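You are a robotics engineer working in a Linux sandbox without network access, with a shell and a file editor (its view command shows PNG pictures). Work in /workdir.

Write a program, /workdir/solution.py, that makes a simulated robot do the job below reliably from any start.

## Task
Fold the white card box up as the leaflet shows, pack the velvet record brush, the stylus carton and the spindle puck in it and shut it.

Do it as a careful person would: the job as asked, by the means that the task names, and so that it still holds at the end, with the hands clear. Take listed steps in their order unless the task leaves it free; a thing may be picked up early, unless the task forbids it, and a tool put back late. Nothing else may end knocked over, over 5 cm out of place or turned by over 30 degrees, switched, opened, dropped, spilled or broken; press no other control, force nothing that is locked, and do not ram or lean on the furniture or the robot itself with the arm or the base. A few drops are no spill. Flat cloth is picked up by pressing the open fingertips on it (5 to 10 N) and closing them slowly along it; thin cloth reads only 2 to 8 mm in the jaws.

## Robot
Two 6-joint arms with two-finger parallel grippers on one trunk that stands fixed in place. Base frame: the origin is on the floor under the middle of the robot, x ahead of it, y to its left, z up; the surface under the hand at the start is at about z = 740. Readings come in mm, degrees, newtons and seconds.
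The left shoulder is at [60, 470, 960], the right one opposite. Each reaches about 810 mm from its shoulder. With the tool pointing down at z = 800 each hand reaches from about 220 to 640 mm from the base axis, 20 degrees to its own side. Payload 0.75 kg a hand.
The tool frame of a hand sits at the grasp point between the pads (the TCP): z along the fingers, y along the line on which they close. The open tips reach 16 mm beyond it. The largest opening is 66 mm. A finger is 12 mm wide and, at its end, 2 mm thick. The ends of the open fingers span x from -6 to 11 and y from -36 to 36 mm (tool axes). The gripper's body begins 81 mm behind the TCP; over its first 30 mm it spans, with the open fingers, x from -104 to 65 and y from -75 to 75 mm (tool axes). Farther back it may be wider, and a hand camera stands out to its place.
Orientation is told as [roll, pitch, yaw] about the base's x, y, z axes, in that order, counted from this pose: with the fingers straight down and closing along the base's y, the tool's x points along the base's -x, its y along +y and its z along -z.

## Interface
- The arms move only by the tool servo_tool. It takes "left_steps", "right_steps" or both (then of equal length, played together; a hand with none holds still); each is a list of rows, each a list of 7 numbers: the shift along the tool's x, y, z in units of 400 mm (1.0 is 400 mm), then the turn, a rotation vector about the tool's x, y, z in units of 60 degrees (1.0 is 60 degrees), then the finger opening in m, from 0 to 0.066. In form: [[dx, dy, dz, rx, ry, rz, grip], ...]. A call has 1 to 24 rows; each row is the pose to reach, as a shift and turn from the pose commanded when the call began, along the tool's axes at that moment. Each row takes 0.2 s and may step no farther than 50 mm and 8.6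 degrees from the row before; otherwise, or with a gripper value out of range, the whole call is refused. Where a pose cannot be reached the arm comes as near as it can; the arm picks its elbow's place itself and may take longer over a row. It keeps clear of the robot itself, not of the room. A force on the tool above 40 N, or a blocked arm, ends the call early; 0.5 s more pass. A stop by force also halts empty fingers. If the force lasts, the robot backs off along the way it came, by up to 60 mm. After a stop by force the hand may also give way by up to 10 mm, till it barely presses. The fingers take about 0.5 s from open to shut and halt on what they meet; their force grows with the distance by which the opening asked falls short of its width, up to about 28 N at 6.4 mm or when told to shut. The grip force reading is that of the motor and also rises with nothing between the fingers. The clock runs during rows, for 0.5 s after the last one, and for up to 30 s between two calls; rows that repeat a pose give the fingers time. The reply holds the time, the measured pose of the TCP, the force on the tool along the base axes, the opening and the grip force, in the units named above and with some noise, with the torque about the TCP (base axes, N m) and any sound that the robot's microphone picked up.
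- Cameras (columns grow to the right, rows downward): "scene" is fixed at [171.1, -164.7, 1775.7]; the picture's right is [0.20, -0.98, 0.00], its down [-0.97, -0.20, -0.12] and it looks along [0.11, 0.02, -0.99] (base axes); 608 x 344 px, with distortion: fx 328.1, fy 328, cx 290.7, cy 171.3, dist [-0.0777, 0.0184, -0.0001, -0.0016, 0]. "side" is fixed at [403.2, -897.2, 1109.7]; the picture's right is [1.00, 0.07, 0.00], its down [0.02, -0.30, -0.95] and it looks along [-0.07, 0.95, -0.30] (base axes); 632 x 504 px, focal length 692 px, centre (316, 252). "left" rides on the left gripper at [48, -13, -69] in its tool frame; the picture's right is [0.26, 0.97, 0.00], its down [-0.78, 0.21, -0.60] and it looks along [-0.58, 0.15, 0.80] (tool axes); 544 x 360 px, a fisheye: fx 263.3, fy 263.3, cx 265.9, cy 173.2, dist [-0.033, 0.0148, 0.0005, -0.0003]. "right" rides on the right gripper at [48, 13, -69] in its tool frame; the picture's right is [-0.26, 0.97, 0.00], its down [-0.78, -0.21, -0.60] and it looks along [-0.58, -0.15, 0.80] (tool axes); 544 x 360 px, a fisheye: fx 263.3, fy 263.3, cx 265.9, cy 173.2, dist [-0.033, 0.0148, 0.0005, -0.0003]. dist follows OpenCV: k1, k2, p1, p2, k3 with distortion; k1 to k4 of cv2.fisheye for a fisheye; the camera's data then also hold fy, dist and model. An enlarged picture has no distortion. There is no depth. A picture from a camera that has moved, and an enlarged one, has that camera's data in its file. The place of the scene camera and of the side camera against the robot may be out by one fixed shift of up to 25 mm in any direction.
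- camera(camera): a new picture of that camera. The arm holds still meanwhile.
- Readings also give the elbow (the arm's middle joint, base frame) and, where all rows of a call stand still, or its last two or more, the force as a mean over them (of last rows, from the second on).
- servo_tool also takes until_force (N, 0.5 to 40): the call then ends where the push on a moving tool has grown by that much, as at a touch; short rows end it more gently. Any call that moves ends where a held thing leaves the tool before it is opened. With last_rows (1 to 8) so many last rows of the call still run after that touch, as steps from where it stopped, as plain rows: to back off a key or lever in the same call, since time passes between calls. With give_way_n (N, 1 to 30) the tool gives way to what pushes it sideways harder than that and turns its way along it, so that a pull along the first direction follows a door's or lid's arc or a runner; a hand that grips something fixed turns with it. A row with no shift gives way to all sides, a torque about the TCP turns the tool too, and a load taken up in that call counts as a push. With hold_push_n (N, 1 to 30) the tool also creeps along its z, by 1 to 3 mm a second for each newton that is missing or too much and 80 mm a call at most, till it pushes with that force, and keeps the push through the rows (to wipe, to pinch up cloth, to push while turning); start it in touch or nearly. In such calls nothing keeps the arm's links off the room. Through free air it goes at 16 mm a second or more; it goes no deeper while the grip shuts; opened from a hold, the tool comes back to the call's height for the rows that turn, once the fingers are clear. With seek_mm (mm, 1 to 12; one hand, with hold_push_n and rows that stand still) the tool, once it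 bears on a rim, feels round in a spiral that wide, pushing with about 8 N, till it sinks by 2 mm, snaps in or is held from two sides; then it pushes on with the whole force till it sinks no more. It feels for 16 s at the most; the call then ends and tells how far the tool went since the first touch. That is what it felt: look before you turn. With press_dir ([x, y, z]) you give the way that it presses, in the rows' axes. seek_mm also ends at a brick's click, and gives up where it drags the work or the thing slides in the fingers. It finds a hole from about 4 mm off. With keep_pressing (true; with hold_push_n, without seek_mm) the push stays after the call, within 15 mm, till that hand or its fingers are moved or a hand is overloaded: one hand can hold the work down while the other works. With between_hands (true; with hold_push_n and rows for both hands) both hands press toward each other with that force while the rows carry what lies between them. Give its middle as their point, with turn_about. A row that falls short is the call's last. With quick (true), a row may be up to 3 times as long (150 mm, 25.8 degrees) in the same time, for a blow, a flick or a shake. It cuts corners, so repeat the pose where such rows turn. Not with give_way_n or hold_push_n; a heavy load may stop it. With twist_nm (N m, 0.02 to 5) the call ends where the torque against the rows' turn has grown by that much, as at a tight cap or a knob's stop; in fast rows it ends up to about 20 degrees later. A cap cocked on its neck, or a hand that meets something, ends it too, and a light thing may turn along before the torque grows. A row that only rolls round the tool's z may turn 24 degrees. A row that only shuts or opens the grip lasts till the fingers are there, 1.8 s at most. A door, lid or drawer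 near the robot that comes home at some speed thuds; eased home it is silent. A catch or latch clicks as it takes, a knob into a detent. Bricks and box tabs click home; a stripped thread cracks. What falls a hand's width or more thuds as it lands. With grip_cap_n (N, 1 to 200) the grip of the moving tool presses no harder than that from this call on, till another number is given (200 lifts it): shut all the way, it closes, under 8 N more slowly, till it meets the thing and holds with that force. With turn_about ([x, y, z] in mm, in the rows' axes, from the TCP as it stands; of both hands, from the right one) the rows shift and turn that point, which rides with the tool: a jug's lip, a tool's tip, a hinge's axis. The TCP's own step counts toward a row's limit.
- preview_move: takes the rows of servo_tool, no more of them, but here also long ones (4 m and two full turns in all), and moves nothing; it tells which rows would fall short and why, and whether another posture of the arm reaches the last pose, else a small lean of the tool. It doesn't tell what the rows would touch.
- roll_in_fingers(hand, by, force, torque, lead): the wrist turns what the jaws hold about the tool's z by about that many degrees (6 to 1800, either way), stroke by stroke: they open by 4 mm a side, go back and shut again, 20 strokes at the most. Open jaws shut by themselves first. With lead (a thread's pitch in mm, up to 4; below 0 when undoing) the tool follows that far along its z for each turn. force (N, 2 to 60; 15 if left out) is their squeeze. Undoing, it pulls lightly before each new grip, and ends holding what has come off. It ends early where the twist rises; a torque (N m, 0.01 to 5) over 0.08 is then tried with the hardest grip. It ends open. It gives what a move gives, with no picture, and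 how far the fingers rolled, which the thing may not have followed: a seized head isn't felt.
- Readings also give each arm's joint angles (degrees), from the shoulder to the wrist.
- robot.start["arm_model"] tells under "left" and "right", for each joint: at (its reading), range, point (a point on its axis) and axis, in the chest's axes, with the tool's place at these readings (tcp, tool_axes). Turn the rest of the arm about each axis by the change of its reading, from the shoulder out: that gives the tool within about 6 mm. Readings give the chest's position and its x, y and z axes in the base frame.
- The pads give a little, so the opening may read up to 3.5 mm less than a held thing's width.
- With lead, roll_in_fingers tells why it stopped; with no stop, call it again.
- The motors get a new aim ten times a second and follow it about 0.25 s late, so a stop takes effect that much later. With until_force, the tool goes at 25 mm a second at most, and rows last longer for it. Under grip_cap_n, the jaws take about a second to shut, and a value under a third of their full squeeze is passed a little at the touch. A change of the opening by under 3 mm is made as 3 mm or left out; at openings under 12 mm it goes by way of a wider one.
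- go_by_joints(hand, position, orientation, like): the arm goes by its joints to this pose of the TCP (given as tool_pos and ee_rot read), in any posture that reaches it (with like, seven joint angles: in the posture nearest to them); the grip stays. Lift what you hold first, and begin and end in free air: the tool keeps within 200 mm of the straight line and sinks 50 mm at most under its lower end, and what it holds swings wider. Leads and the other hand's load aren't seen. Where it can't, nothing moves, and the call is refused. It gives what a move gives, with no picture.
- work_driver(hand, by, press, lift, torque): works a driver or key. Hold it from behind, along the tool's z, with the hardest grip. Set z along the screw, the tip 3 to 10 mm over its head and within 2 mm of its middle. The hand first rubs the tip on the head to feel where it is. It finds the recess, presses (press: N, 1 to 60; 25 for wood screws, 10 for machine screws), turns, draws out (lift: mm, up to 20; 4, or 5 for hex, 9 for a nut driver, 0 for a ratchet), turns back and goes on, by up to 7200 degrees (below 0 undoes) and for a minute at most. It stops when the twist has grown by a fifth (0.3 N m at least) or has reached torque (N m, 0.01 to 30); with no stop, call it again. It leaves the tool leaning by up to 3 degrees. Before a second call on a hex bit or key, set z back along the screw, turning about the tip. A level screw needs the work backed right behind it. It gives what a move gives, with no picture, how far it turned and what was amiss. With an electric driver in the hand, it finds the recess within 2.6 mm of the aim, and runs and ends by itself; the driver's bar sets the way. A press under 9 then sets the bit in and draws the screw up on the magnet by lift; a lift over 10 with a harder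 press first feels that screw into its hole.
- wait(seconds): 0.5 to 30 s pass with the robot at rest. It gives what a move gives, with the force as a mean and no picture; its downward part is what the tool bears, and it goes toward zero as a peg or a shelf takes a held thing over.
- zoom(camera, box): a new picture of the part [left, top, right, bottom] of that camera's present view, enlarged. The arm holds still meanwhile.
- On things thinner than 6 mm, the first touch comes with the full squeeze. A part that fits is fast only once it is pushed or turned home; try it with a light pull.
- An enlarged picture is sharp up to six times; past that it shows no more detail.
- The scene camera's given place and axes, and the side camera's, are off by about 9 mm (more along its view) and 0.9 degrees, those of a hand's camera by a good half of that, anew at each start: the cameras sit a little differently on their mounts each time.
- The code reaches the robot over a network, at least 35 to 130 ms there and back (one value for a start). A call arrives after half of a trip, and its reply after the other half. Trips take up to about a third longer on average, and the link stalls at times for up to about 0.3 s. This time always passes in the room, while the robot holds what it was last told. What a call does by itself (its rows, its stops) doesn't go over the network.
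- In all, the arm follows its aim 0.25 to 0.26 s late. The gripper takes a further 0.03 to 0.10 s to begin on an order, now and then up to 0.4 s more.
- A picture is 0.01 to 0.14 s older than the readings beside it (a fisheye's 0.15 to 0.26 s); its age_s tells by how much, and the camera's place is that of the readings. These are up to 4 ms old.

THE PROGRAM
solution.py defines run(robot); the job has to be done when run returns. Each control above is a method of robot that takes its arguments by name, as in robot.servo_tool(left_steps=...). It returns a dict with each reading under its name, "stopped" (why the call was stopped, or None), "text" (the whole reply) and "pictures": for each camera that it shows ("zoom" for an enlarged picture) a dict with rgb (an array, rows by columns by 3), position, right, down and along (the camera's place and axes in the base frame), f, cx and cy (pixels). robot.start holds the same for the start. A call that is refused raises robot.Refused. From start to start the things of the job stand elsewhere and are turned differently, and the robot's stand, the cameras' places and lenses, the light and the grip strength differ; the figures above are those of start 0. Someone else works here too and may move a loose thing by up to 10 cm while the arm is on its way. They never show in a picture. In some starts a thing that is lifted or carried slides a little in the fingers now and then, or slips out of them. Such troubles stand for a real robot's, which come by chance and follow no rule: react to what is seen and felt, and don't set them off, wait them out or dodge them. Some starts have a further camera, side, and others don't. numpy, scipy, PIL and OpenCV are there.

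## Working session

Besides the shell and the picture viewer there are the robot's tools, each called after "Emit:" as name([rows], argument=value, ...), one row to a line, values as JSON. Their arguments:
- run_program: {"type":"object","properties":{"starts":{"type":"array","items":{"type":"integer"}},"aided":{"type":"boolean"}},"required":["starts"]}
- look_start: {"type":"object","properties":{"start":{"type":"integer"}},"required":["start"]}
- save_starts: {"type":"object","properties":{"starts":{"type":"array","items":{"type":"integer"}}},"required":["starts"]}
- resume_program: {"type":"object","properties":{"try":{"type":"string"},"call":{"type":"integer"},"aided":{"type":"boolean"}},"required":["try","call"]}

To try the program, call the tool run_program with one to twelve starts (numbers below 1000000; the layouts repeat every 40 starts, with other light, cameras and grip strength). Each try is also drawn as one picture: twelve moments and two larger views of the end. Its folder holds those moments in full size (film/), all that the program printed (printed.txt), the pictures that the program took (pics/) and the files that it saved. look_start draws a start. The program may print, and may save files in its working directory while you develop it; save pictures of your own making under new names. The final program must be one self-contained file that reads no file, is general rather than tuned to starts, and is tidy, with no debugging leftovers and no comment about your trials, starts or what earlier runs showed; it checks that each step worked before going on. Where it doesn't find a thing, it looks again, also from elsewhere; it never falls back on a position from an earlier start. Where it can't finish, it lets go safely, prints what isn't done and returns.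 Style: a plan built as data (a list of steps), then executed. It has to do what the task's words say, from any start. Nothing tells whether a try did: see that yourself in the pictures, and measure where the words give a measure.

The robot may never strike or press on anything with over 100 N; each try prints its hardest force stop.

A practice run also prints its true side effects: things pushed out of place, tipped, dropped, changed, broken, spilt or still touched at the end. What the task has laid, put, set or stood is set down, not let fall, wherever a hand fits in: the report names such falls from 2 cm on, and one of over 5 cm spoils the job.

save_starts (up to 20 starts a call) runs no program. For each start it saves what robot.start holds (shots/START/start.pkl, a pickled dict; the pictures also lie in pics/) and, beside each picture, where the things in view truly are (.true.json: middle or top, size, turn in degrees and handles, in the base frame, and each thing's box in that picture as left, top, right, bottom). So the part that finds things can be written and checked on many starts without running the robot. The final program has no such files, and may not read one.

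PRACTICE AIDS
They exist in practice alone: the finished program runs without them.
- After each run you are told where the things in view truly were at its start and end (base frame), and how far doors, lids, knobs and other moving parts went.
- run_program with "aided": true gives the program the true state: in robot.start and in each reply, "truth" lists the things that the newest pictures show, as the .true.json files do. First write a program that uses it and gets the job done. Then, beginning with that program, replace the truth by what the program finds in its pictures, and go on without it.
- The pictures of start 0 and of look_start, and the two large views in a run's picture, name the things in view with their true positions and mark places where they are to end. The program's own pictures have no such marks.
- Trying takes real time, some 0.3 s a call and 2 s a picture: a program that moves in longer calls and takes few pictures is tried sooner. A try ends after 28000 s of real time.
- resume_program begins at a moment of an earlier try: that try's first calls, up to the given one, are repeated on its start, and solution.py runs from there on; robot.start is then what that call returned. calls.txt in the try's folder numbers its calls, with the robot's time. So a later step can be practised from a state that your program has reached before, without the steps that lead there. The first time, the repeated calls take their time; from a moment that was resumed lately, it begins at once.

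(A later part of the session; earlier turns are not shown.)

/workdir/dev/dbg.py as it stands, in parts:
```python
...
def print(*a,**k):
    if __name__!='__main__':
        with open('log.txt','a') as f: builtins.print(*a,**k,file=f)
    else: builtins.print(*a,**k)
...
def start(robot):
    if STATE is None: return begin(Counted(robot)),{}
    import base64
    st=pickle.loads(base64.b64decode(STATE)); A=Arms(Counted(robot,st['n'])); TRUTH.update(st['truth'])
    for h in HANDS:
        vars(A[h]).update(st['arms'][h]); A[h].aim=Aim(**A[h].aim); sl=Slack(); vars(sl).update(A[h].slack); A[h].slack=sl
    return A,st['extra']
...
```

```bash
cd /workdir; cat dev/flat.py dev/an3.py dev/lay.py dev/mont.py dev/rect.py dev/e14.py dev/e15.py dev/e16.py; ls runs; ls runs/054*/ runs/054*/pics; ls shots/0 shots/0/pics
```

```text
HALF=[(0,-193.4),(29.5,-193.4),(32,-196.5),(62.5,-196.5),(65,-193.4),(81.2,-193.4),(84.2,-136.2),(88,-136.2),(88,-86),(89.8,-86),(89.8,-138.6),(127.7,-138.6),(137.8,-119),(137.8,-79.1),(140,-79.1),(140,79.1),(137.8,79.1),(137.8,119),(127.7,138.6),(89.8,138.6),(89.8,81),(87,81),(87,135.5),(82.6,135.5),(82.6,141.5),(92,143.5),(101,150),(109,159),(118,173.5),(127.3,191),(127.3,264.3),(82.6,281.2),(82.6,288.8),(77.3,288.8),(65.8,333.4),(0,333.4)]
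def outline():
    P=np.array(HALF+[(-x,y) for x,y in HALF[-2:0:-1]],float)
    loops=[P]+[np.array([(a,-78),(a,-73.3),(b,-73.3),(b,-78)]) for a,b in((29.3,66),(-66,-29.3))]
    pts=[];nrm=[];idx=[];k=0
    for L in loops:
        for a,b in zip(L,np.roll(L,-1,0)):
            l=np.linalg.norm(b-a); t=(b-a)/l; k+=1
            if l<7: continue
            for s in np.linspace(2.5,l-2.5,max(2,int(l/4))):
                pts.append([*(a+t*s),0]); nrm.append([t[1],-t[0],0]); idx.append(k)
    return np.array(pts),np.array(nrm),np.array(idx)
def sample(im,uv):
    return cv2.remap(im,uv[...,0].astype(np.float32),uv[...,1].astype(np.float32),cv2.INTER_LINEAR,borderMode=cv2.BORDER_CONSTANT,borderValue=np.nan)
def fitflat(pic,c,yaw,dbg=None,wins=(30,20,12,6,4,3,3)):
    """camera pose given the blank's pose"""
    P,N,I=outline(); P=P@Rz(yaw).T+[c[0],c[1],743]; N=N@Rz(yaw).T
    im=cv2.GaussianBlur(pic['rgb'].astype(np.float32),(0,0),0.6); w=im.min(2)*.5+im[...,2]*.5; 
    top=np.percentile(w,97); v=im.max(2)
    dark=cv2.dilate(cv2.morphologyEx((v<0.27*top).astype(np.uint8),cv2.MORPH_OPEN,np.ones((7,7))),np.ones((9,9))).astype(np.float32)
    p=np.array(pic['position'],float); R=camR(pic); u,_,vt=np.linalg.svd(R); R=u@vt
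    pr=lambda X,p,R: distort(pic,(X-p)@R)
    for win in wins:
        uv=pr(P,p,R); T=np.cross([0,0,1],N); t=pr(P+T,p,R)-uv; n=np.c_[t[:,1],-t[:,0]]; n/=np.linalg.norm(n,axis=1)[:,None]
        n*=np.sign(((pr(P+N,p,R)-uv)*n).sum(1))[:,None]
        s=np.arange(-win-1,win+1.01,.5); S=sample(w,uv[:,None]+n[:,None]*s[None,:,None])
        g=np.nan_to_num(S[:,:-4]-S[:,4:]); s=s[2:-2]; j=g.argmax(1).clip(1,len(s)-2); a=np.arange(len(g))
        g0,g1,g2=g[a,j-1],g[a,j],g[a,j+1]; off=s[j]+.25*((g0-g2)/np.minimum(g0-2*g1+g2,-1e-3)).clip(-2,2)
        tg=uv+n*off[:,None]
        ok=(g1>0.15*top)&(sample(dark,tg[:,None])[:,0]<.1)&(((P-p)@R)[:,2]>0.3*np.linalg.norm(P-p,axis=1))&(S[a,j]>0.5*top)
        for it in range(5):
            f=lambda x: ((pr(P[ok],p+x[:3],rv(x[3:]/300)@R)-tg[ok])*n[ok]).sum(1)
            r=f(np.zeros(6)); J=np.array([(f(e*.01)-r)/.01 for e in np.eye(6)]).T
            W=1/(1+(r/(win/5))**2)**2
            x=-np.linalg.solve(J.T@(J*W[:,None])+np.eye(6)*0.02*win**2/9,J.T@(W*r)); p=p+x[:3]; R=rv(x[3:]/300)@R
    good=abs(r)<1
    if dbg:
        o=cv2.resize(pic['rgb'][:,:,::-1],None,fx=2,fy=2)
        for q,k in zip(pr(P,p,R),ok): cv2.circle(o,tuple(map(int,q*2+1)),1,(0,0,255) if k else (255,0,0),-1)
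        cv2.imwrite(dbg,o)
    scale=np.linalg.norm(pr(P+N,p,R)-pr(P,p,R),axis=1)
    return p,R,dict(n=int(good.sum()),of=int(ok.sum()),rms=float(np.sqrt(np.mean(r[good]**2))),sd=np.sqrt(np.diag(np.linalg.inv(J.T@(J*W[:,None]))))*.3,res=(I[ok][good],(r/scale[ok])[good]))
for f in('base','kin','flat'): exec(open(f'dev/{f}.py').read())
from scipy.optimize import least_squares
np.set_printoptions(precision=2)
T,data=pickle.load(open('runs/005_start8/data.pkl','rb'))
c=T['white card box']['centre']; d=np.array(T['white card box lid']['centre'])-T['white card box inner wall']['centre']; yaw=np.degrees(np.arctan2(-d[0],d[1]))
from collections import defaultdict
res=defaultdict(list)
def grav(h,q):
    p,R,pts,ax=fk(h,q,True); el,w=pts[2],pts[3]
    ms=[((SH[h]+el)/2,.8,2),((el+w)/2,.7,3),(w+R[:,2]*80,.9,6)]
    return np.array([sum(np.cross(x-pts[j],[0,0,-9.81*m])@ax[j] for x,m,n in ms if j<n) for j in range(6)])/1000*sgn(h)
for h in('left','right'):
    O=[]
    for D in data:
        if D['h']!=h: continue
        pic=D['pic']; p,R,info=fitflat(pic,c,yaw)
        for i,r in zip(*info['res']): res[i].append(r)
        Rt=rpy2R(D['r'][h+'_ee_rot']); pt=D['r'][h+'_tool_pos']
        O.append((ik(h,pt,Rt),Rt.T@(pic['position']-pt),Rt.T@camR(pic),p,R,info['sd'],q6(D['r'],h)))
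    print(np.mean([o[1] for o in O],0),np.std([o[1] for o in O],0))
    cp=np.mean([o[1] for o in O],0); cR=Rot.from_matrix([o[2] for o in O]).mean().as_matrix()
    for mode in (0,1,2):
      def f(x,pr=False):
        out=[]
        for q,_,_,p,R,sd,_ in O:
            g=grav(h,q)
            P,Q=fk(h,q+x[:6]+(x[12:18]*g if mode>0 else 0)); 
            e=np.r_[P+Q@(cp+x[6:9])-p-(np.r_[x[18:20],0] if mode>1 else 0),logR(Q@rv(np.radians(x[9:12]))@cR@R.T)*200]; out.append(e)
        if pr: return np.array(out)
        return np.r_[np.ravel(out),x[:6]/4,x[6:9]/6,x[9:12]/.8,x[12:18]/3,x[18:]/2]
      s=least_squares(f,np.zeros(20)); print(h,mode,s.x,'\n   rms',f(s.x,1).std(0))
    print(f(s.x,1)); print(np.mean([o[5] for o in O],0))
P,N,I=outline()
for i in sorted(res):
    if abs(np.median(res[i]))>.35: print(i,P[I==i].mean(0)[:2],N[I==i][0][:2],len(res[i]),round(-np.median(res[i]),2))
import json,glob,numpy as np
def layout(s):
    T={}
    for f in glob.glob(f'shots/{s}/pics/*.true.json'):
        for t in json.load(open(f))['things']: T[t['name']]=t
    return T
if __name__=='__main__':
  for s in range(20):
    T=layout(s); b=T['white card box']; l=T.get('box leaflet')
    o=f"{s:2d} box {b['centre'][:2]} {b['yaw']:4.0f} "
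    if l:
        a=np.radians(l['yaw']); u=np.array([np.cos(a),np.sin(a)]); v=np.array([-u[1],u[0]]); v*=np.sign(v[0]); c=np.array(l['centre'][:2])
        o+=f"leaf foot {(c-v*l['size'][1]/2+u*210).round()} {(c-v*l['size'][1]/2-u*210).round()} "
    o+=' '.join(str([int(x) for x in T[n]['centre'][:2]]) for n in('velvet record brush','stylus carton','spindle puck') if n in T)
    print(o,[n for n in T if 'white' not in n and n not in('velvet record brush','stylus carton','spindle puck','box leaflet')])
import cv2,numpy as np,glob,sys
def mont(fs,cols=3,w=520,out='pics/a.png',gam=.8):
    I=[]
    for f in fs:
        i=cv2.imread(f); i=cv2.resize(i,(w,int(i.shape[0]*w/i.shape[1])),interpolation=cv2.INTER_AREA); i=(255*(i/255.)**gam).astype(np.uint8)
        cv2.putText(i,f.split('/')[-1][:-4],(4,14),0,.5,(0,255,255),1); I.append(i)
    H=max(i.shape[0] for i in I); I=[cv2.copyMakeBorder(i,0,H-i.shape[0],0,0,0) for i in I]
    while len(I)%cols: I.append(I[0]*0)
    cv2.imwrite(out,np.vstack([np.hstack(I[k:k+cols]) for k in range(0,len(I),cols)]))
if __name__=='__main__':
    d=sorted(glob.glob('runs/'+sys.argv[1]+'*'))[-1] if sys.argv[1]!='last' else sorted(glob.glob('runs/*'))[-1]
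    fs=[f for f in sorted(glob.glob(d+'/'+sys.argv[2]+'.png')) if '/000_' not in f]
    if len(sys.argv)>3: fs=eval('fs['+sys.argv[3]+']') if ':' in sys.argv[3] else [fs[int(k)] for k in sys.argv[3].split(',')]
    cols=int(sys.argv[4]) if len(sys.argv)>4 else 3
    mont(fs,min(cols,len(fs)),int(sys.argv[5]) if len(sys.argv)>5 else 480); print(d,len(fs))
def plot(panels,out='pics/a.png',W=330,H=300):
    """panels: list of (title,[(x,y),...])"""
    I=[]; cols=[(0,0,255),(0,150,0),(255,0,0),(0,150,200),(200,0,200),(100,100,100)]
    for t,S in panels:
        im=np.full((H,W,3),255,np.uint8); X=np.concatenate([s[0] for s in S]); Y=np.concatenate([s[1] for s in S])
        x0,x1,y0,y1=X.min(),X.max()+1e-9,Y.min(),Y.max()+1e-9
        f=lambda x,y:(int(15+(x-x0)/(x1-x0)*(W-30)),int(H-15-(y-y0)/(y1-y0)*(H-45)))
        cv2.line(im,f(0,y0),f(0,y1),(200,200,200)); cv2.line(im,f(x0,0),f(x1,0),(200,200,200))
        for k,(x,y) in enumerate(S):
            P=[f(a,b) for a,b in zip(x,y)]; cv2.polylines(im,[np.array(P)],False,cols[k%6],1,cv2.LINE_AA)
            for p in P: cv2.circle(im,p,2,cols[k%6],-1)
        cv2.putText(im,f'{t} x {x0:.1f}..{x1:.1f} y {y0:.1f}..{y1:.1f}',(4,14),0,.45,(0,0,0),1); I.append(im)
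    cv2.imwrite(out,np.hstack(I))
import pickle,numpy as np,cv2,sys
sys.path.insert(0,'dev')
def distort(pic,P):
    x=P[:,0]/P[:,2]; y=P[:,1]/P[:,2]
    k1,k2,p1,p2,k3=pic['dist']; r2=x*x+y*y; f=1+k1*r2+k2*r2**2+k3*r2**3
    x,y=x*f+2*p1*x*y+p2*(r2+2*x*x),y*f+p1*(r2+2*y*y)+2*p2*x*y
    return np.c_[pic['f']*x+pic['cx'],pic.get('fy',pic['f'])*y+pic['cy']]
I=[]
for s in range(20):
    pic=pickle.load(open(f'shots/{s}/start.pkl','rb'))['pictures']['scene']
    xs=np.arange(900,50,-3.4); ys=np.arange(700,-600,-3.4); Yg,Xg=np.meshgrid(ys,xs)
    P=np.c_[Xg.ravel(),Yg.ravel(),np.full(Xg.size,740.)]; R=np.array([pic['right'],pic['down'],pic['along']]).T
    uv=distort(pic,(P-pic['position'])@R).reshape(*Xg.shape,2).astype(np.float32)
    im=cv2.remap(pic['rgb'][:,:,::-1],uv[...,0],uv[...,1],cv2.INTER_LINEAR); im=(255*(im/255.)**.7).astype(np.uint8)
    f=lambda x,y:(int((700-y)/3.4),int((900-x)/3.4))
    cx,cy=400,50
    cv2.rectangle(im,f(cx-140,cy-196),f(cx+140,cy+333),(0,255,255),1); cv2.putText(im,str(s),(4,18),0,.6,(0,0,255),2); I.append(im)
cv2.imwrite('pics/a.png',np.vstack([np.hstack(I[k:k+5]) for k in range(0,20,5)]))
def run(robot):
    A,_=start(robot); box=truebox(A); B=box.frame
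    A.swing_to('left',Aim(B(0,330,230),Rz(-90)@DOWN,66))
    A.swing_to('right',Aim(B(0,-150,170),Rz(90)@DOWN,66)); robot.camera(camera='right'); robot.zoom(camera='right',box=[170,30,370,230])
    A.swing_to('right',Aim(B(-90,-130,190),Rz(50)@DOWN,66)); robot.camera(camera='right')
    A.swing_to('right',Aim(B(-50,-230,260),Ry(20)@DOWN,66)); robot.camera(camera='right')
    robot.camera(camera='left')
def test(A,h,box,name,press,cap,bias,r0=-2.5,roll=28,**k):
    truebox(A,box); H=box.crease(name); a=A[h]; L=PANELS[name].length; P=H.axes@[-bias,0,0]; d=min(66-L-4.5,40); N=[ABBR[name]]
    G=lambda *x,**kk: across(H,*x,**k,**kk); print('--',name,press,cap,bias,r0)
    HP=lambda: dict(hold_push_n=press,press_dir=(forward(h,a.sent).axes.T@-Z).tolist())
    A.move(h,G(-d,7,r0,66),step=20); A.settle(h)
    A.move(h,G(-d,1.5,r0,66),step=3); show(A,h,'touch',H)
    A.stay(h,6,**HP()); show(A,h,'press',H); print(A.reply['text'][-600:] if bias==0 else '')
    A.stay(h,3); show(A,h,'plain',H)
    A.stay(h,6,**HP()); show(A,h,'press',H)
    u,_,z=H.local(a.now(a.aim).point); w=L-u
    A.move(h,G(u,z,r0,66),G(u,z,r0,66),*[G(u,z,r0,w,grip=w-8,push=P)]*4,grip_cap_n=cap,**HP()); show(A,h,'closed',H,N)
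    for r in (6,16,roll):
        th,w=stuck(L,0,-u,r0,r); A.move(h,G(u,z,r,w,grip=w-8,push=P),swing=2,**HP()); show(A,h,f'rolled {th:.0f} w {w:.0f}',H,N)
    A.move(h,G(u,z,r,66,push=P),G(u,z,r,66),G(u,z+16,0,66),grip_cap_n=200); show(A,h,'up',H,N); A.anchor(h)
def run(robot):
    A,_=start(robot); box=truebox(A)
    A.swing_to('left',across(box.crease('right wing'),-8,95,0,66)); A.robot.camera(camera='left')
    test(A,'left',box,'right wing',14,9.5,0)
    A.swing_to('left',across(box.crease('right wing'),-8,95,0,66))
    A.swing_to('left',across(box.crease('flap'),-8,95,0,66)); A.robot.camera(camera='left')
    test(A,'left',box,'flap',18,12,3)
def run(robot):
    A=begin(Counted(robot),{h:np.zeros(6) for h in HANDS}); rng=np.random.default_rng(1); D=[]
    def log():
        D.append({h:dict(q=A[h].q.copy(),sent=A[h].sent.copy(),goal=A[h].goal.copy(),way=A[h].way.copy(),F=A[h].force,T=np.array(A.reply[h+'_torque'])) for h in HANDS})
    for k in range(16):
        aims={}
        for h,s in zip(HANDS,(1,-1)):
            while True:
                p=np.array([rng.uniform(300,470),s*rng.uniform(170,340),rng.uniform(850,930)]); R=turn([*rng.uniform(-28,28,2),0])@Rz(rng.uniform(-80,80))@DOWN
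                if k%3==0: p[1]=s*rng.uniform(0,60) if (k//3)%2==(s>0) else s*380
                a=Aim(p,R,66); q=A[h].solve(a)
                if q is not None and q[4]>20 and np.linalg.norm(a.tool(0,0,-200)-SHOULDER[h])<585: break
            aims[h]=a
        A.play({h:A[h].sweep([aims[h]]) for h in HANDS}); log()
        for d in ([0,0,-20],[0,0,-6],rng.normal(0,4,3),rng.normal(0,10,3)):
            try: A.play({h:A[h].line([A[h].aim.moved(np.array(d,float))],20,6) for h in HANDS}); log()
            except Trouble: pass
    pickle.dump(D,open('data.pkl','wb'))
002_start0
003_start2
004_start5
005_start8
006_start8
007_start8
008_start8
009_start8
010_start8
011_start8
012_start8
013_start8
014_start8
015_start8
016_start8
017_start8
018_start8
019_start8
020_start8
021_start8
022_start8
023_start8
024_start8
025_start8
026_start8
027_start3
027_start5
027_start8
028_start8
029_start8
030_start8
031_start8
032_start8
033_start8
034_start8
035_start8
036_start8
037_start8
038_start8
039_start8
040_start8
041_start8
042_start8
043_start8
044_start8
045_start8
046_start8
047_start8
048_start8
049_start8
050_start8
051_start8
052_start8
053_start8
054_start8
runs/054_start8/:
calls.txt
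film
film.png
pics
printed.txt
solution.py

runs/054_start8/pics:
457_scene.json
457_scene.png
458_scene.json
458_scene.png
461_right.json
461_right.png
462_zoom.json
462_zoom.png
464_right.json
464_right.png
466_right.json
466_right.png
467_left.json
467_left.png
shots/0:
pics
start.pkl

shots/0/pics:
000_left.json
000_left.png
000_left.true.json
000_right.json
000_right.png
000_right.true.json
000_scene.json
000_scene.png
000_scene.true.json
000_side.json
000_side.png
000_side.true.json
```

```bash
cd /workdir; sed -n 140,185p dev/sk.py | cut -c1-260; python3 dev/lay.py | cut -c1-230; python3 dev/rect.py
```

```text
def roll_over(A,h,box):
    B=box.frame; N=['FW','WT','IW','RS','LS','RFE','LFE']; R=B.axes@DOWN
    G=lambda y,z,w,**k: Aim(B(0,y,z),R,w,1,0,**k)
    y,z=B.local(A[h].aim.point)[1:]
    A.move(h,*[G(y,z,w) for w in np.linspace(0,50,10)[1:]]); show(A,h,'open',B,N)
    for y,z in ((-50,82),(-46,74),(-44,66),(-44,60)):
        A.move(h,G(y,z,50),step=4); show(A,h,f'{y},{z}',B,N)
    return G,N
def shift_item(A,h,name,to):
    t=TRUTH[name]; c=np.array([*t['centre'][:2],TABLE+4]); yaw=wrap(t['yaw'],180) if 'puck' not in name else 0
    a=Aim(c,Rz(yaw)@DOWN,60); A.swing_to(h,a.moved(Z*90)); A.move(h,a.moved(Z*25)); A.settle(h); A.move(h,a,step=8)
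    A.move(h,a.moved(0,grip=0),grip_cap_n=7,rest=6); show(A,h,'grip'); b=replace(a,point=np.array([*to,TABLE+4]),grip=0)
    A.move(h,a.moved(Z*32,grip=0),b.moved(Z*32),b,step=15); A.move(h,b.moved(0,grip=60),b.moved(0,grip=60),b.moved(Z*90,grip=60),grip_cap_n=200)
def ear(A,h,box,sx,sy,goal=158,lean=20,z=11,r=38):
    name=('right' if sx>0 else 'left')+(' back' if sy>0 else ' front')+' ear'; N=[ABBR[name],'RS' if sx>0 else 'LS']; B=box.frame
    R=B.axes@Rx(-sy*lean)@Rz(90*sy)@DOWN
    G=lambda x,y,w,z=z: Aim(B(sx*x,sy*y,z),R,w,sx*sy,1)
    O=lambda x,y,w,z=z: Aim(B(sx*x,sy*y,z),R,w,-sx*sy,1)
    arc=lambda p,r=r: (87-r*sind(p)+1.5*cosd(p),78.2+r*cosd(p)+1.5*sind(p))
    A.swing_to(h,O(126,112,66,85)); A.move(h,O(126,112,66),step=15); show(A,h,'beside',B,N)
    A.move(h,*[O(*arc(p),66) for p in(-25,0,20,40,60,80,95)],step=8); show(A,h,'pass1',B,N)
    A.move(h,*[O(*arc(p),66) for p in(70,45,25)],O(85,125,66),O(85,138,66),step=12); show(A,h,'free',B,N)
    A.move(h,G(60,138,66),step=12); A.settle(h,1.5)
    A.move(h,*[G(*arc(p),66) for p in (50,70,90,110,125)],step=8); show(A,h,f'pass2',B,N)
    x,y=arc(goal); x0,y0=arc(125)
    A.move(h,*[G(x0,y0,w) for w in np.linspace(66,90-x0,5)[1:]]); show(A,h,'near',B,N)
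    A.move(h,*[G(*arc(p),88.5-arc(p)[0]) for p in np.linspace(125,goal,5)[1:]],step=4,rest=10,grip_cap_n=10); show(A,h,f'squeezed {88.5-x:.0f}',B,N)
    A.move(h,*[G(*arc(p),90-arc(p)[0]) for p in (145,130,115,100)],G(*arc(85),66),G(*arc(70),66),step=10); show(A,h,'back',B,N)
    A.move(h,G(52,105,66,85),step=20); show(A,h,'done',B,N)
def roll_over(A,h,box,fw=89):
    B=box.frame; N=['FW','WT','IW','RS','LS','RFE','LFE']; R=B.axes@DOWN
    G=lambda y,z,w,**k: Aim(B(0,y,z),R,w,1,0,**k)
    y,z=B.local(A[h].aim.point)[1:]
    A.move(h,*[G(y,z,w) for w in np.linspace(0,50,10)[1:]]); show(A,h,'open',B,N)
    for y,z,w in ((-54,84,50),(-49,74,48),(-46,64,44),(-46,54,41),(-48,44,38),(-52,35,33),(-57,27,27),(-63,21,21),(-69,18,15),(-73,17,11)):
        A.move(h,G(y,z,w),step=4,rest=2); show(A,h,f'{y},{z}',B,N)
    A.move(h,G(-73.5,17,9.6,grip=0),rest=5,grip_cap_n=200); show(A,h,'squeeze',B,N)
    A.move(h,G(-62,17,34),rest=3); show(A,h,'open',B,N)
    A.move(h,A[h].aim.moved(Z*90)); show(A,h,'up',B,N)
def roll_over(A,h,box,fw=89):
    B=box.frame; N=['FW','WT','IW','RS','LS','RFE','LFE']; R=B.axes@DOWN
    G=lambda y,z,w,**k: Aim(B(0,y,z),R,w,1,0,**k)
    y,z=B.local(A[h].aim.point)[1:]
    A.move(h,*[G(y,z,w) for w in np.linspace(0,56,10)[1:]]); show(A,h,'open',B,N)
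    for y,z,w,s in ((-52,84,56,50),(-46,74,56,65),(-42,64,56,80),(-41,54,56,95),(-42,44,52,110),(-46,35,42,125),(-52,27,33,140),(-59,21,25,152),(-67,18,17,165),(-72,17,12,175)):
        A.move(h,G(y,z,w,push=B.axes@[0,cosd(s)*4*(s<120),-4*sind(s)]),step=4,rest=2); show(A,h,f'{y},{z}',B,N)
 0 box [299.0, -28.0]    4 [555, -328] [414, -326] [236, -306] []
 1 box [450.0, 249.0]   34 [427, -64] [568, -51] [405, -223] []
 2 box [474.0, 157.0]   -9 [285, -23] [426, -140] [349, -321] []
 3 box [373.0, 128.0]   -5 [611, -111] [514, -223] [343, -191] []
 4 box [373.0, 34.0]  -31 [300, -325] [567, -198] [348, -243] []
 5 box [405.0, 69.0]  -21 [603, -36] [493, -256] [437, -193] []
 6 box [373.0, 138.0]   21 leaf foot [613.  30.] [519. 439.] [451, -194] [275, -112] [217, 30] []
 7 box [316.0, 110.0]   12 [561, -133] [337, -185] [408, -345] []
 8 box [343.0, 69.0]    3 [423, -366] [437, -241] [465, -150] []
 9 box [270.0, 11.0]   -1 [241, -269] [418, -183] [356, -360] []
10 box [359.0, -11.0]   42 [295, -237] [544, -277] [389, -318] []
11 box [419.0, 193.0]   18 [451, -108] [443, -251] [327, -74] []
12 box [309.0, 153.0]  -18 [485, 9] [310, -146] [459, -60] []
13 box [264.0, 130.0]  -29 [351, -274] [291, -150] [468, -55] []
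14 box [478.0, 121.0]  -16 [591, -186] [346, -117] [391, -295] []
15 box [410.0, 167.0]  -19 [597, -169] [402, -95] [516, -56] []
16 box [343.0, 198.0]   35 [474, -53] [531, -200] [236, -46] []
17 box [339.0, 106.0]   -7 [490, -305] [272, -148] [228, -286] []
18 box [325.0, 135.0]   30 leaf foot [554. -30.] [554. 390.] [458, -178] [475, -79] [260, -153] []
19 box [303.0, 38.0]   -5 [336, -278] [619, -214] [436, -215] []
```

View /workdir/start0/pics/000_scene.png

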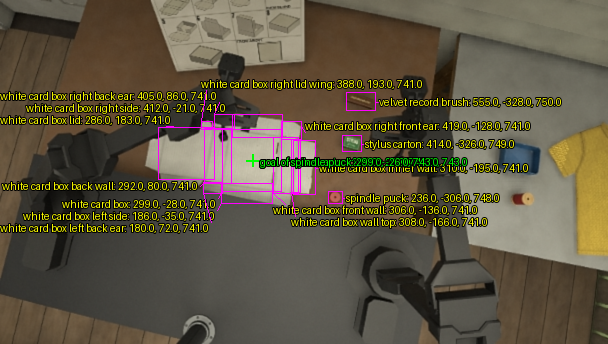

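View /workdir/pics/a.png

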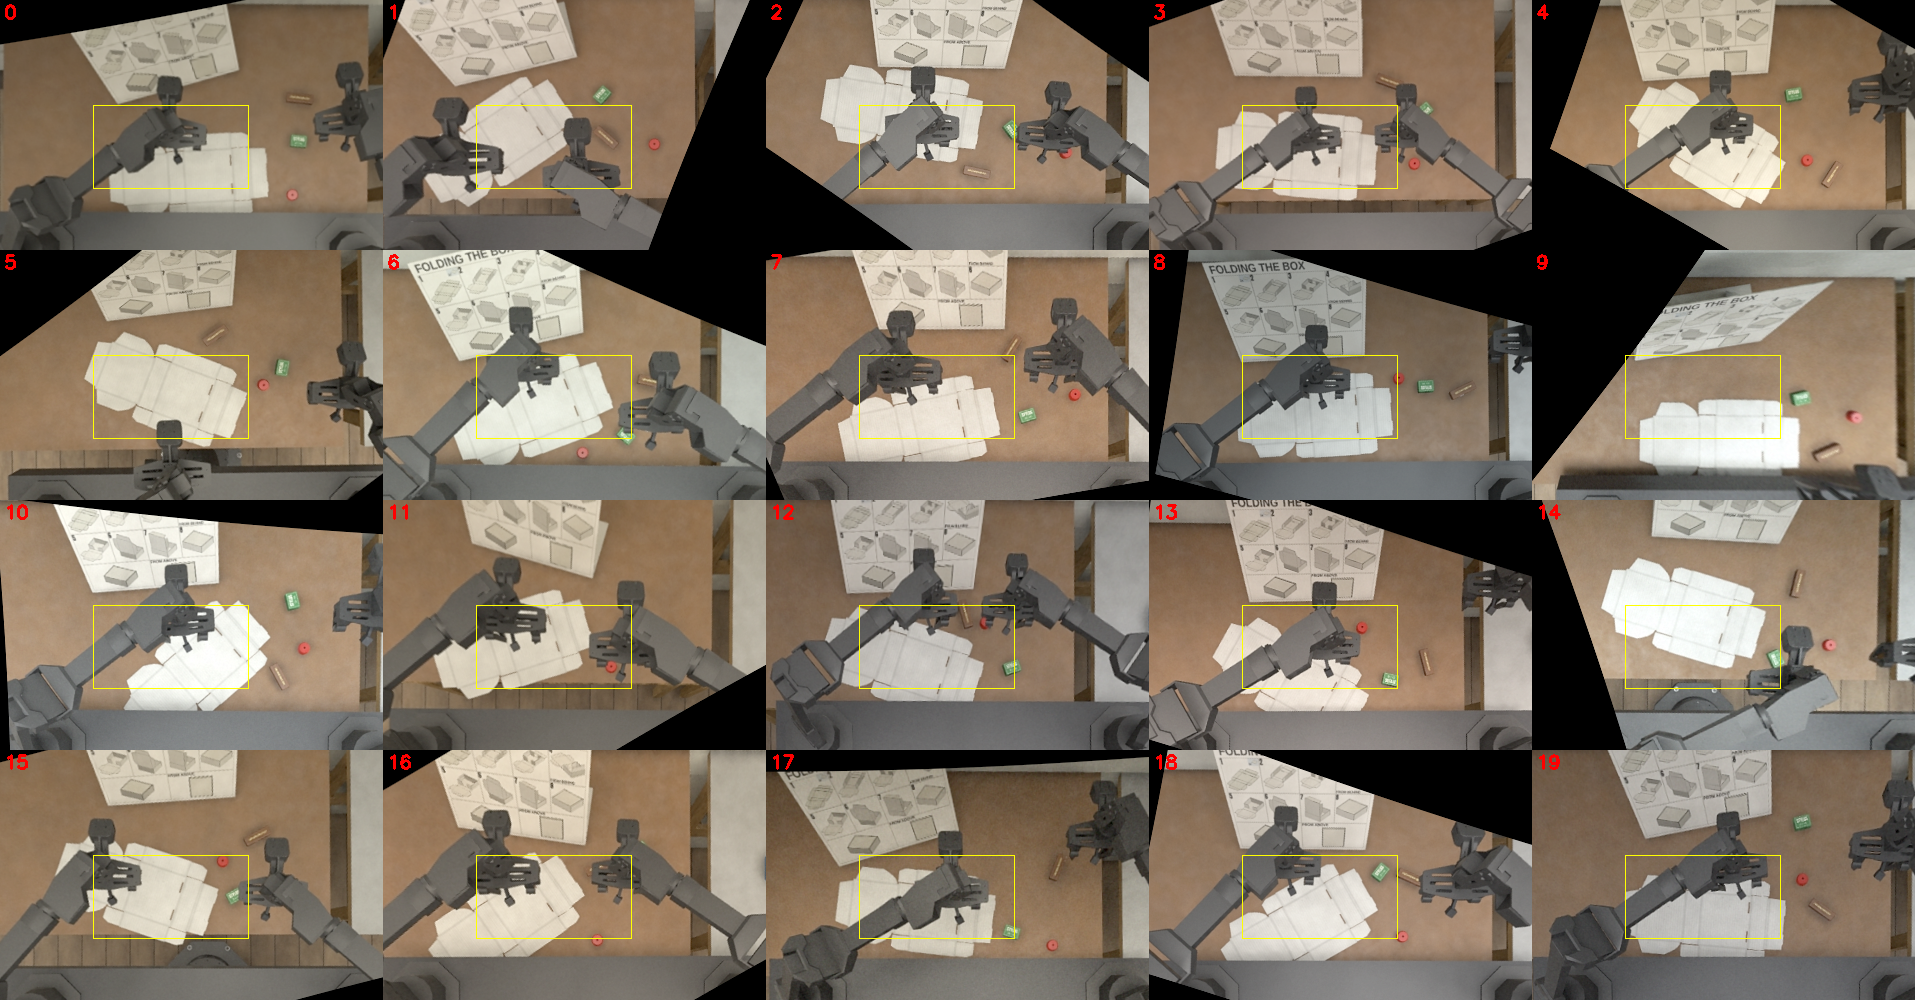

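```bash
cd /workdir; cat > dev/t1.py <<'E'
import pickle,numpy as np,cv2,json
np.set_printoptions(precision=3,suppress=True,linewidth=200)
from scipy.spatial.transform import Rotation as Ro
for s in range(20):
    S=pickle.load(open(f'shots/{s}/start.pkl','rb')); o=f'{s:2d} '
    p=S['pictures']['scene']; o+=f"scene {np.round(p['position'])} {p['rgb'].shape[:2]} f{p['f']:.0f} {p.get('model')} al{np.round(p['along'],2)} "
    for h in('left','right'):
        p=S['pictures'][h]; R=Ro.from_euler('xyz',S[h+'_ee_rot'],degrees=True).as_matrix()@np.diag([-1,1,-1.])
        o+=f"| {p['rgb'].shape[:2]} f{p['f']:.0f} {p.get('model')} {(R.T@(np.array(p['position'])-S[h+'_tool_pos'])).round(0)} "
    print(o)
print({k:v for k,v in p.items() if k!='rgb'})
E
python3 dev/t1.py; python3 - <<'E'
import cv2,numpy as np
I=[]
for f in('461_right','464_right','467_left'):
    im=cv2.imread(f'/workdir/runs/054_start8/pics/{f}.png').astype(np.float32); B,G,R=cv2.split(im)
    w=cv2.GaussianBlur(2*B-R,(0,0),.6)
    g=lambda x:cv2.cvtColor(np.clip(x,0,255).astype(np.uint8),cv2.COLOR_GRAY2BGR)
    I.append(np.hstack([im.astype(np.uint8),g(B),g(w)]))
cv2.imwrite('/workdir/pics/a.png',np.vstack(I))
E
```

```text
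 0 scene [ 171. -165. 1776.] (344, 608) f328 radial al[ 0.11  0.02 -0.99] | (360, 544) f263 fisheye [ 48. -13. -69.] | (360, 544) f263 fisheye [ 46.  13. -69.] 
 1 scene [ 286. -196. 1758.] (344, 608) f383 radial al[ 0.12  0.31 -0.94] | (360, 544) f263 fisheye [ 48. -12. -69.] | (360, 544) f263 fisheye [ 47.  12. -69.] 
 2 scene [ 146.  171. 1838.] (344, 608) f453 radial al[ 0.23 -0.16 -0.96] | (360, 544) f263 fisheye [ 48. -13. -69.] | (360, 544) f263 fisheye [ 48.  13. -68.] 
 3 scene [  73.  -52. 2046.] (344, 608) f453 radial al[ 0.24  0.09 -0.97] | (360, 544) f263 fisheye [ 48. -13. -69.] | (360, 544) f263 fisheye [ 48.  14. -69.] 
 4 scene [ 116.   57. 1778.] (344, 608) f453 radial al[ 0.28 -0.16 -0.95] | (360, 544) f263 fisheye [ 48. -13. -69.] | (360, 544) f263 fisheye [ 46.  13. -69.] 
 5 scene [ 508.   46. 1749.] (344, 608) f327 radial al[-0.08 -0.06 -0.99] | (360, 544) f263 fisheye [ 48. -13. -69.] | (360, 544) f263 fisheye [ 46.  13. -69.] 
 6 scene [ 184.   86. 1734.] (344, 608) f347 radial al[ 0.09 -0.04 -1.  ] | (360, 544) f263 fisheye [ 48. -13. -69.] | (360, 544) f263 fisheye [ 46.  14. -69.] 
 7 scene [  92.  -69. 1731.] (344, 608) f415 radial al[ 0.32  0.06 -0.94] | (360, 544) f263 fisheye [ 48. -13. -70.] | (360, 544) f263 fisheye [ 47.  14. -69.] 
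 8 scene [ 128.   14. 1761.] (344, 608) f453 radial al[ 0.2  -0.06 -0.98] | (360, 544) f263 fisheye [ 47. -12. -69.] | (360, 544) f263 fisheye [ 49.  13. -69.] 
 9 scene [ 653.  468. 1500.] (344, 608) f316 radial al[-0.38 -0.52 -0.77] | (360, 544) f263 fisheye [ 47. -13. -70.] | (360, 544) f263 fisheye [ 48.  14. -69.] 
10 scene [ 132.  -16. 1746.] (344, 608) f428 radial al[ 0.22 -0.02 -0.98] | (360, 544) f263 fisheye [ 48. -13. -69.] | (360, 544) f263 fisheye [ 49.  14. -69.] 
11 scene [ 102.  -42. 1715.] (344, 608) f353 radial al[ 0.33  0.2  -0.92] | (360, 544) f263 fisheye [ 48. -13. -69.] | (360, 544) f263 fisheye [ 46.  13. -69.] 
12 scene [-113.  192. 2013.] (344, 608) f453 radial al[ 0.37 -0.03 -0.93] | (360, 544) f263 fisheye [ 48. -13. -69.] | (360, 544) f263 fisheye [ 49.  11. -69.] 
13 scene [  80.   96. 1776.] (344, 608) f418 radial al[ 0.21 -0.07 -0.97] | (360, 544) f263 fisheye [ 48. -13. -69.] | (360, 544) f263 fisheye [ 47.  14. -69.] 
14 scene [ 320.  360. 1761.] (344, 608) f355 radial al[ 0.11 -0.34 -0.94] | (360, 544) f263 fisheye [ 48. -13. -69.] | (360, 544) f263 fisheye [ 49.  14. -68.] 
15 scene [ 309.   -9. 1733.] (344, 608) f344 radial al[ 0.15  0.04 -0.99] | (360, 544) f263 fisheye [ 48. -13. -69.] | (360, 544) f263 fisheye [ 46.  13. -69.] 
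16 scene [ 122.  -25. 1751.] (344, 608) f337 radial al[ 0.22  0.13 -0.97] | (360, 544) f263 fisheye [ 48. -13. -69.] | (360, 544) f263 fisheye [ 49.  11. -69.] 
17 scene [ 110.  -34. 1812.] (344, 608) f388 radial al[ 0.18  0.01 -0.98] | (360, 544) f263 fisheye [ 48. -12. -69.] | (360, 544) f263 fisheye [ 48.  12. -70.] 
18 scene [ 158.  111. 1724.] (344, 608) f436 radial al[ 0.17 -0.06 -0.98] | (360, 544) f263 fisheye [ 48. -13. -69.] | (360, 544) f263 fisheye [ 47.  11. -69.] 
19 scene [ 110.  -18. 1739.] (344, 608) f366 radial al[ 0.29 -0.04 -0.96] | (360, 544) f263 fisheye [ 48. -13. -69.] | (360, 544) f263 fisheye [ 47.  11. -69.] 
{'position': array([ 321.9, -301.2, 1109.6]), 'right': array([ 0.255,  0.967, -0.007]), 'down': array([ 0.781, -0.202,  0.592]), 'along': array([ 0.57 , -0.156, -0.806]), 'f': 263.3, 'cx': 265.9, 'cy': 173.2, 'fy': 263.3, 'dist': array([-0.033,  0.015,  0.001, -0.   ]), 'model': 'fisheye', 'age_s': 0.237}
```

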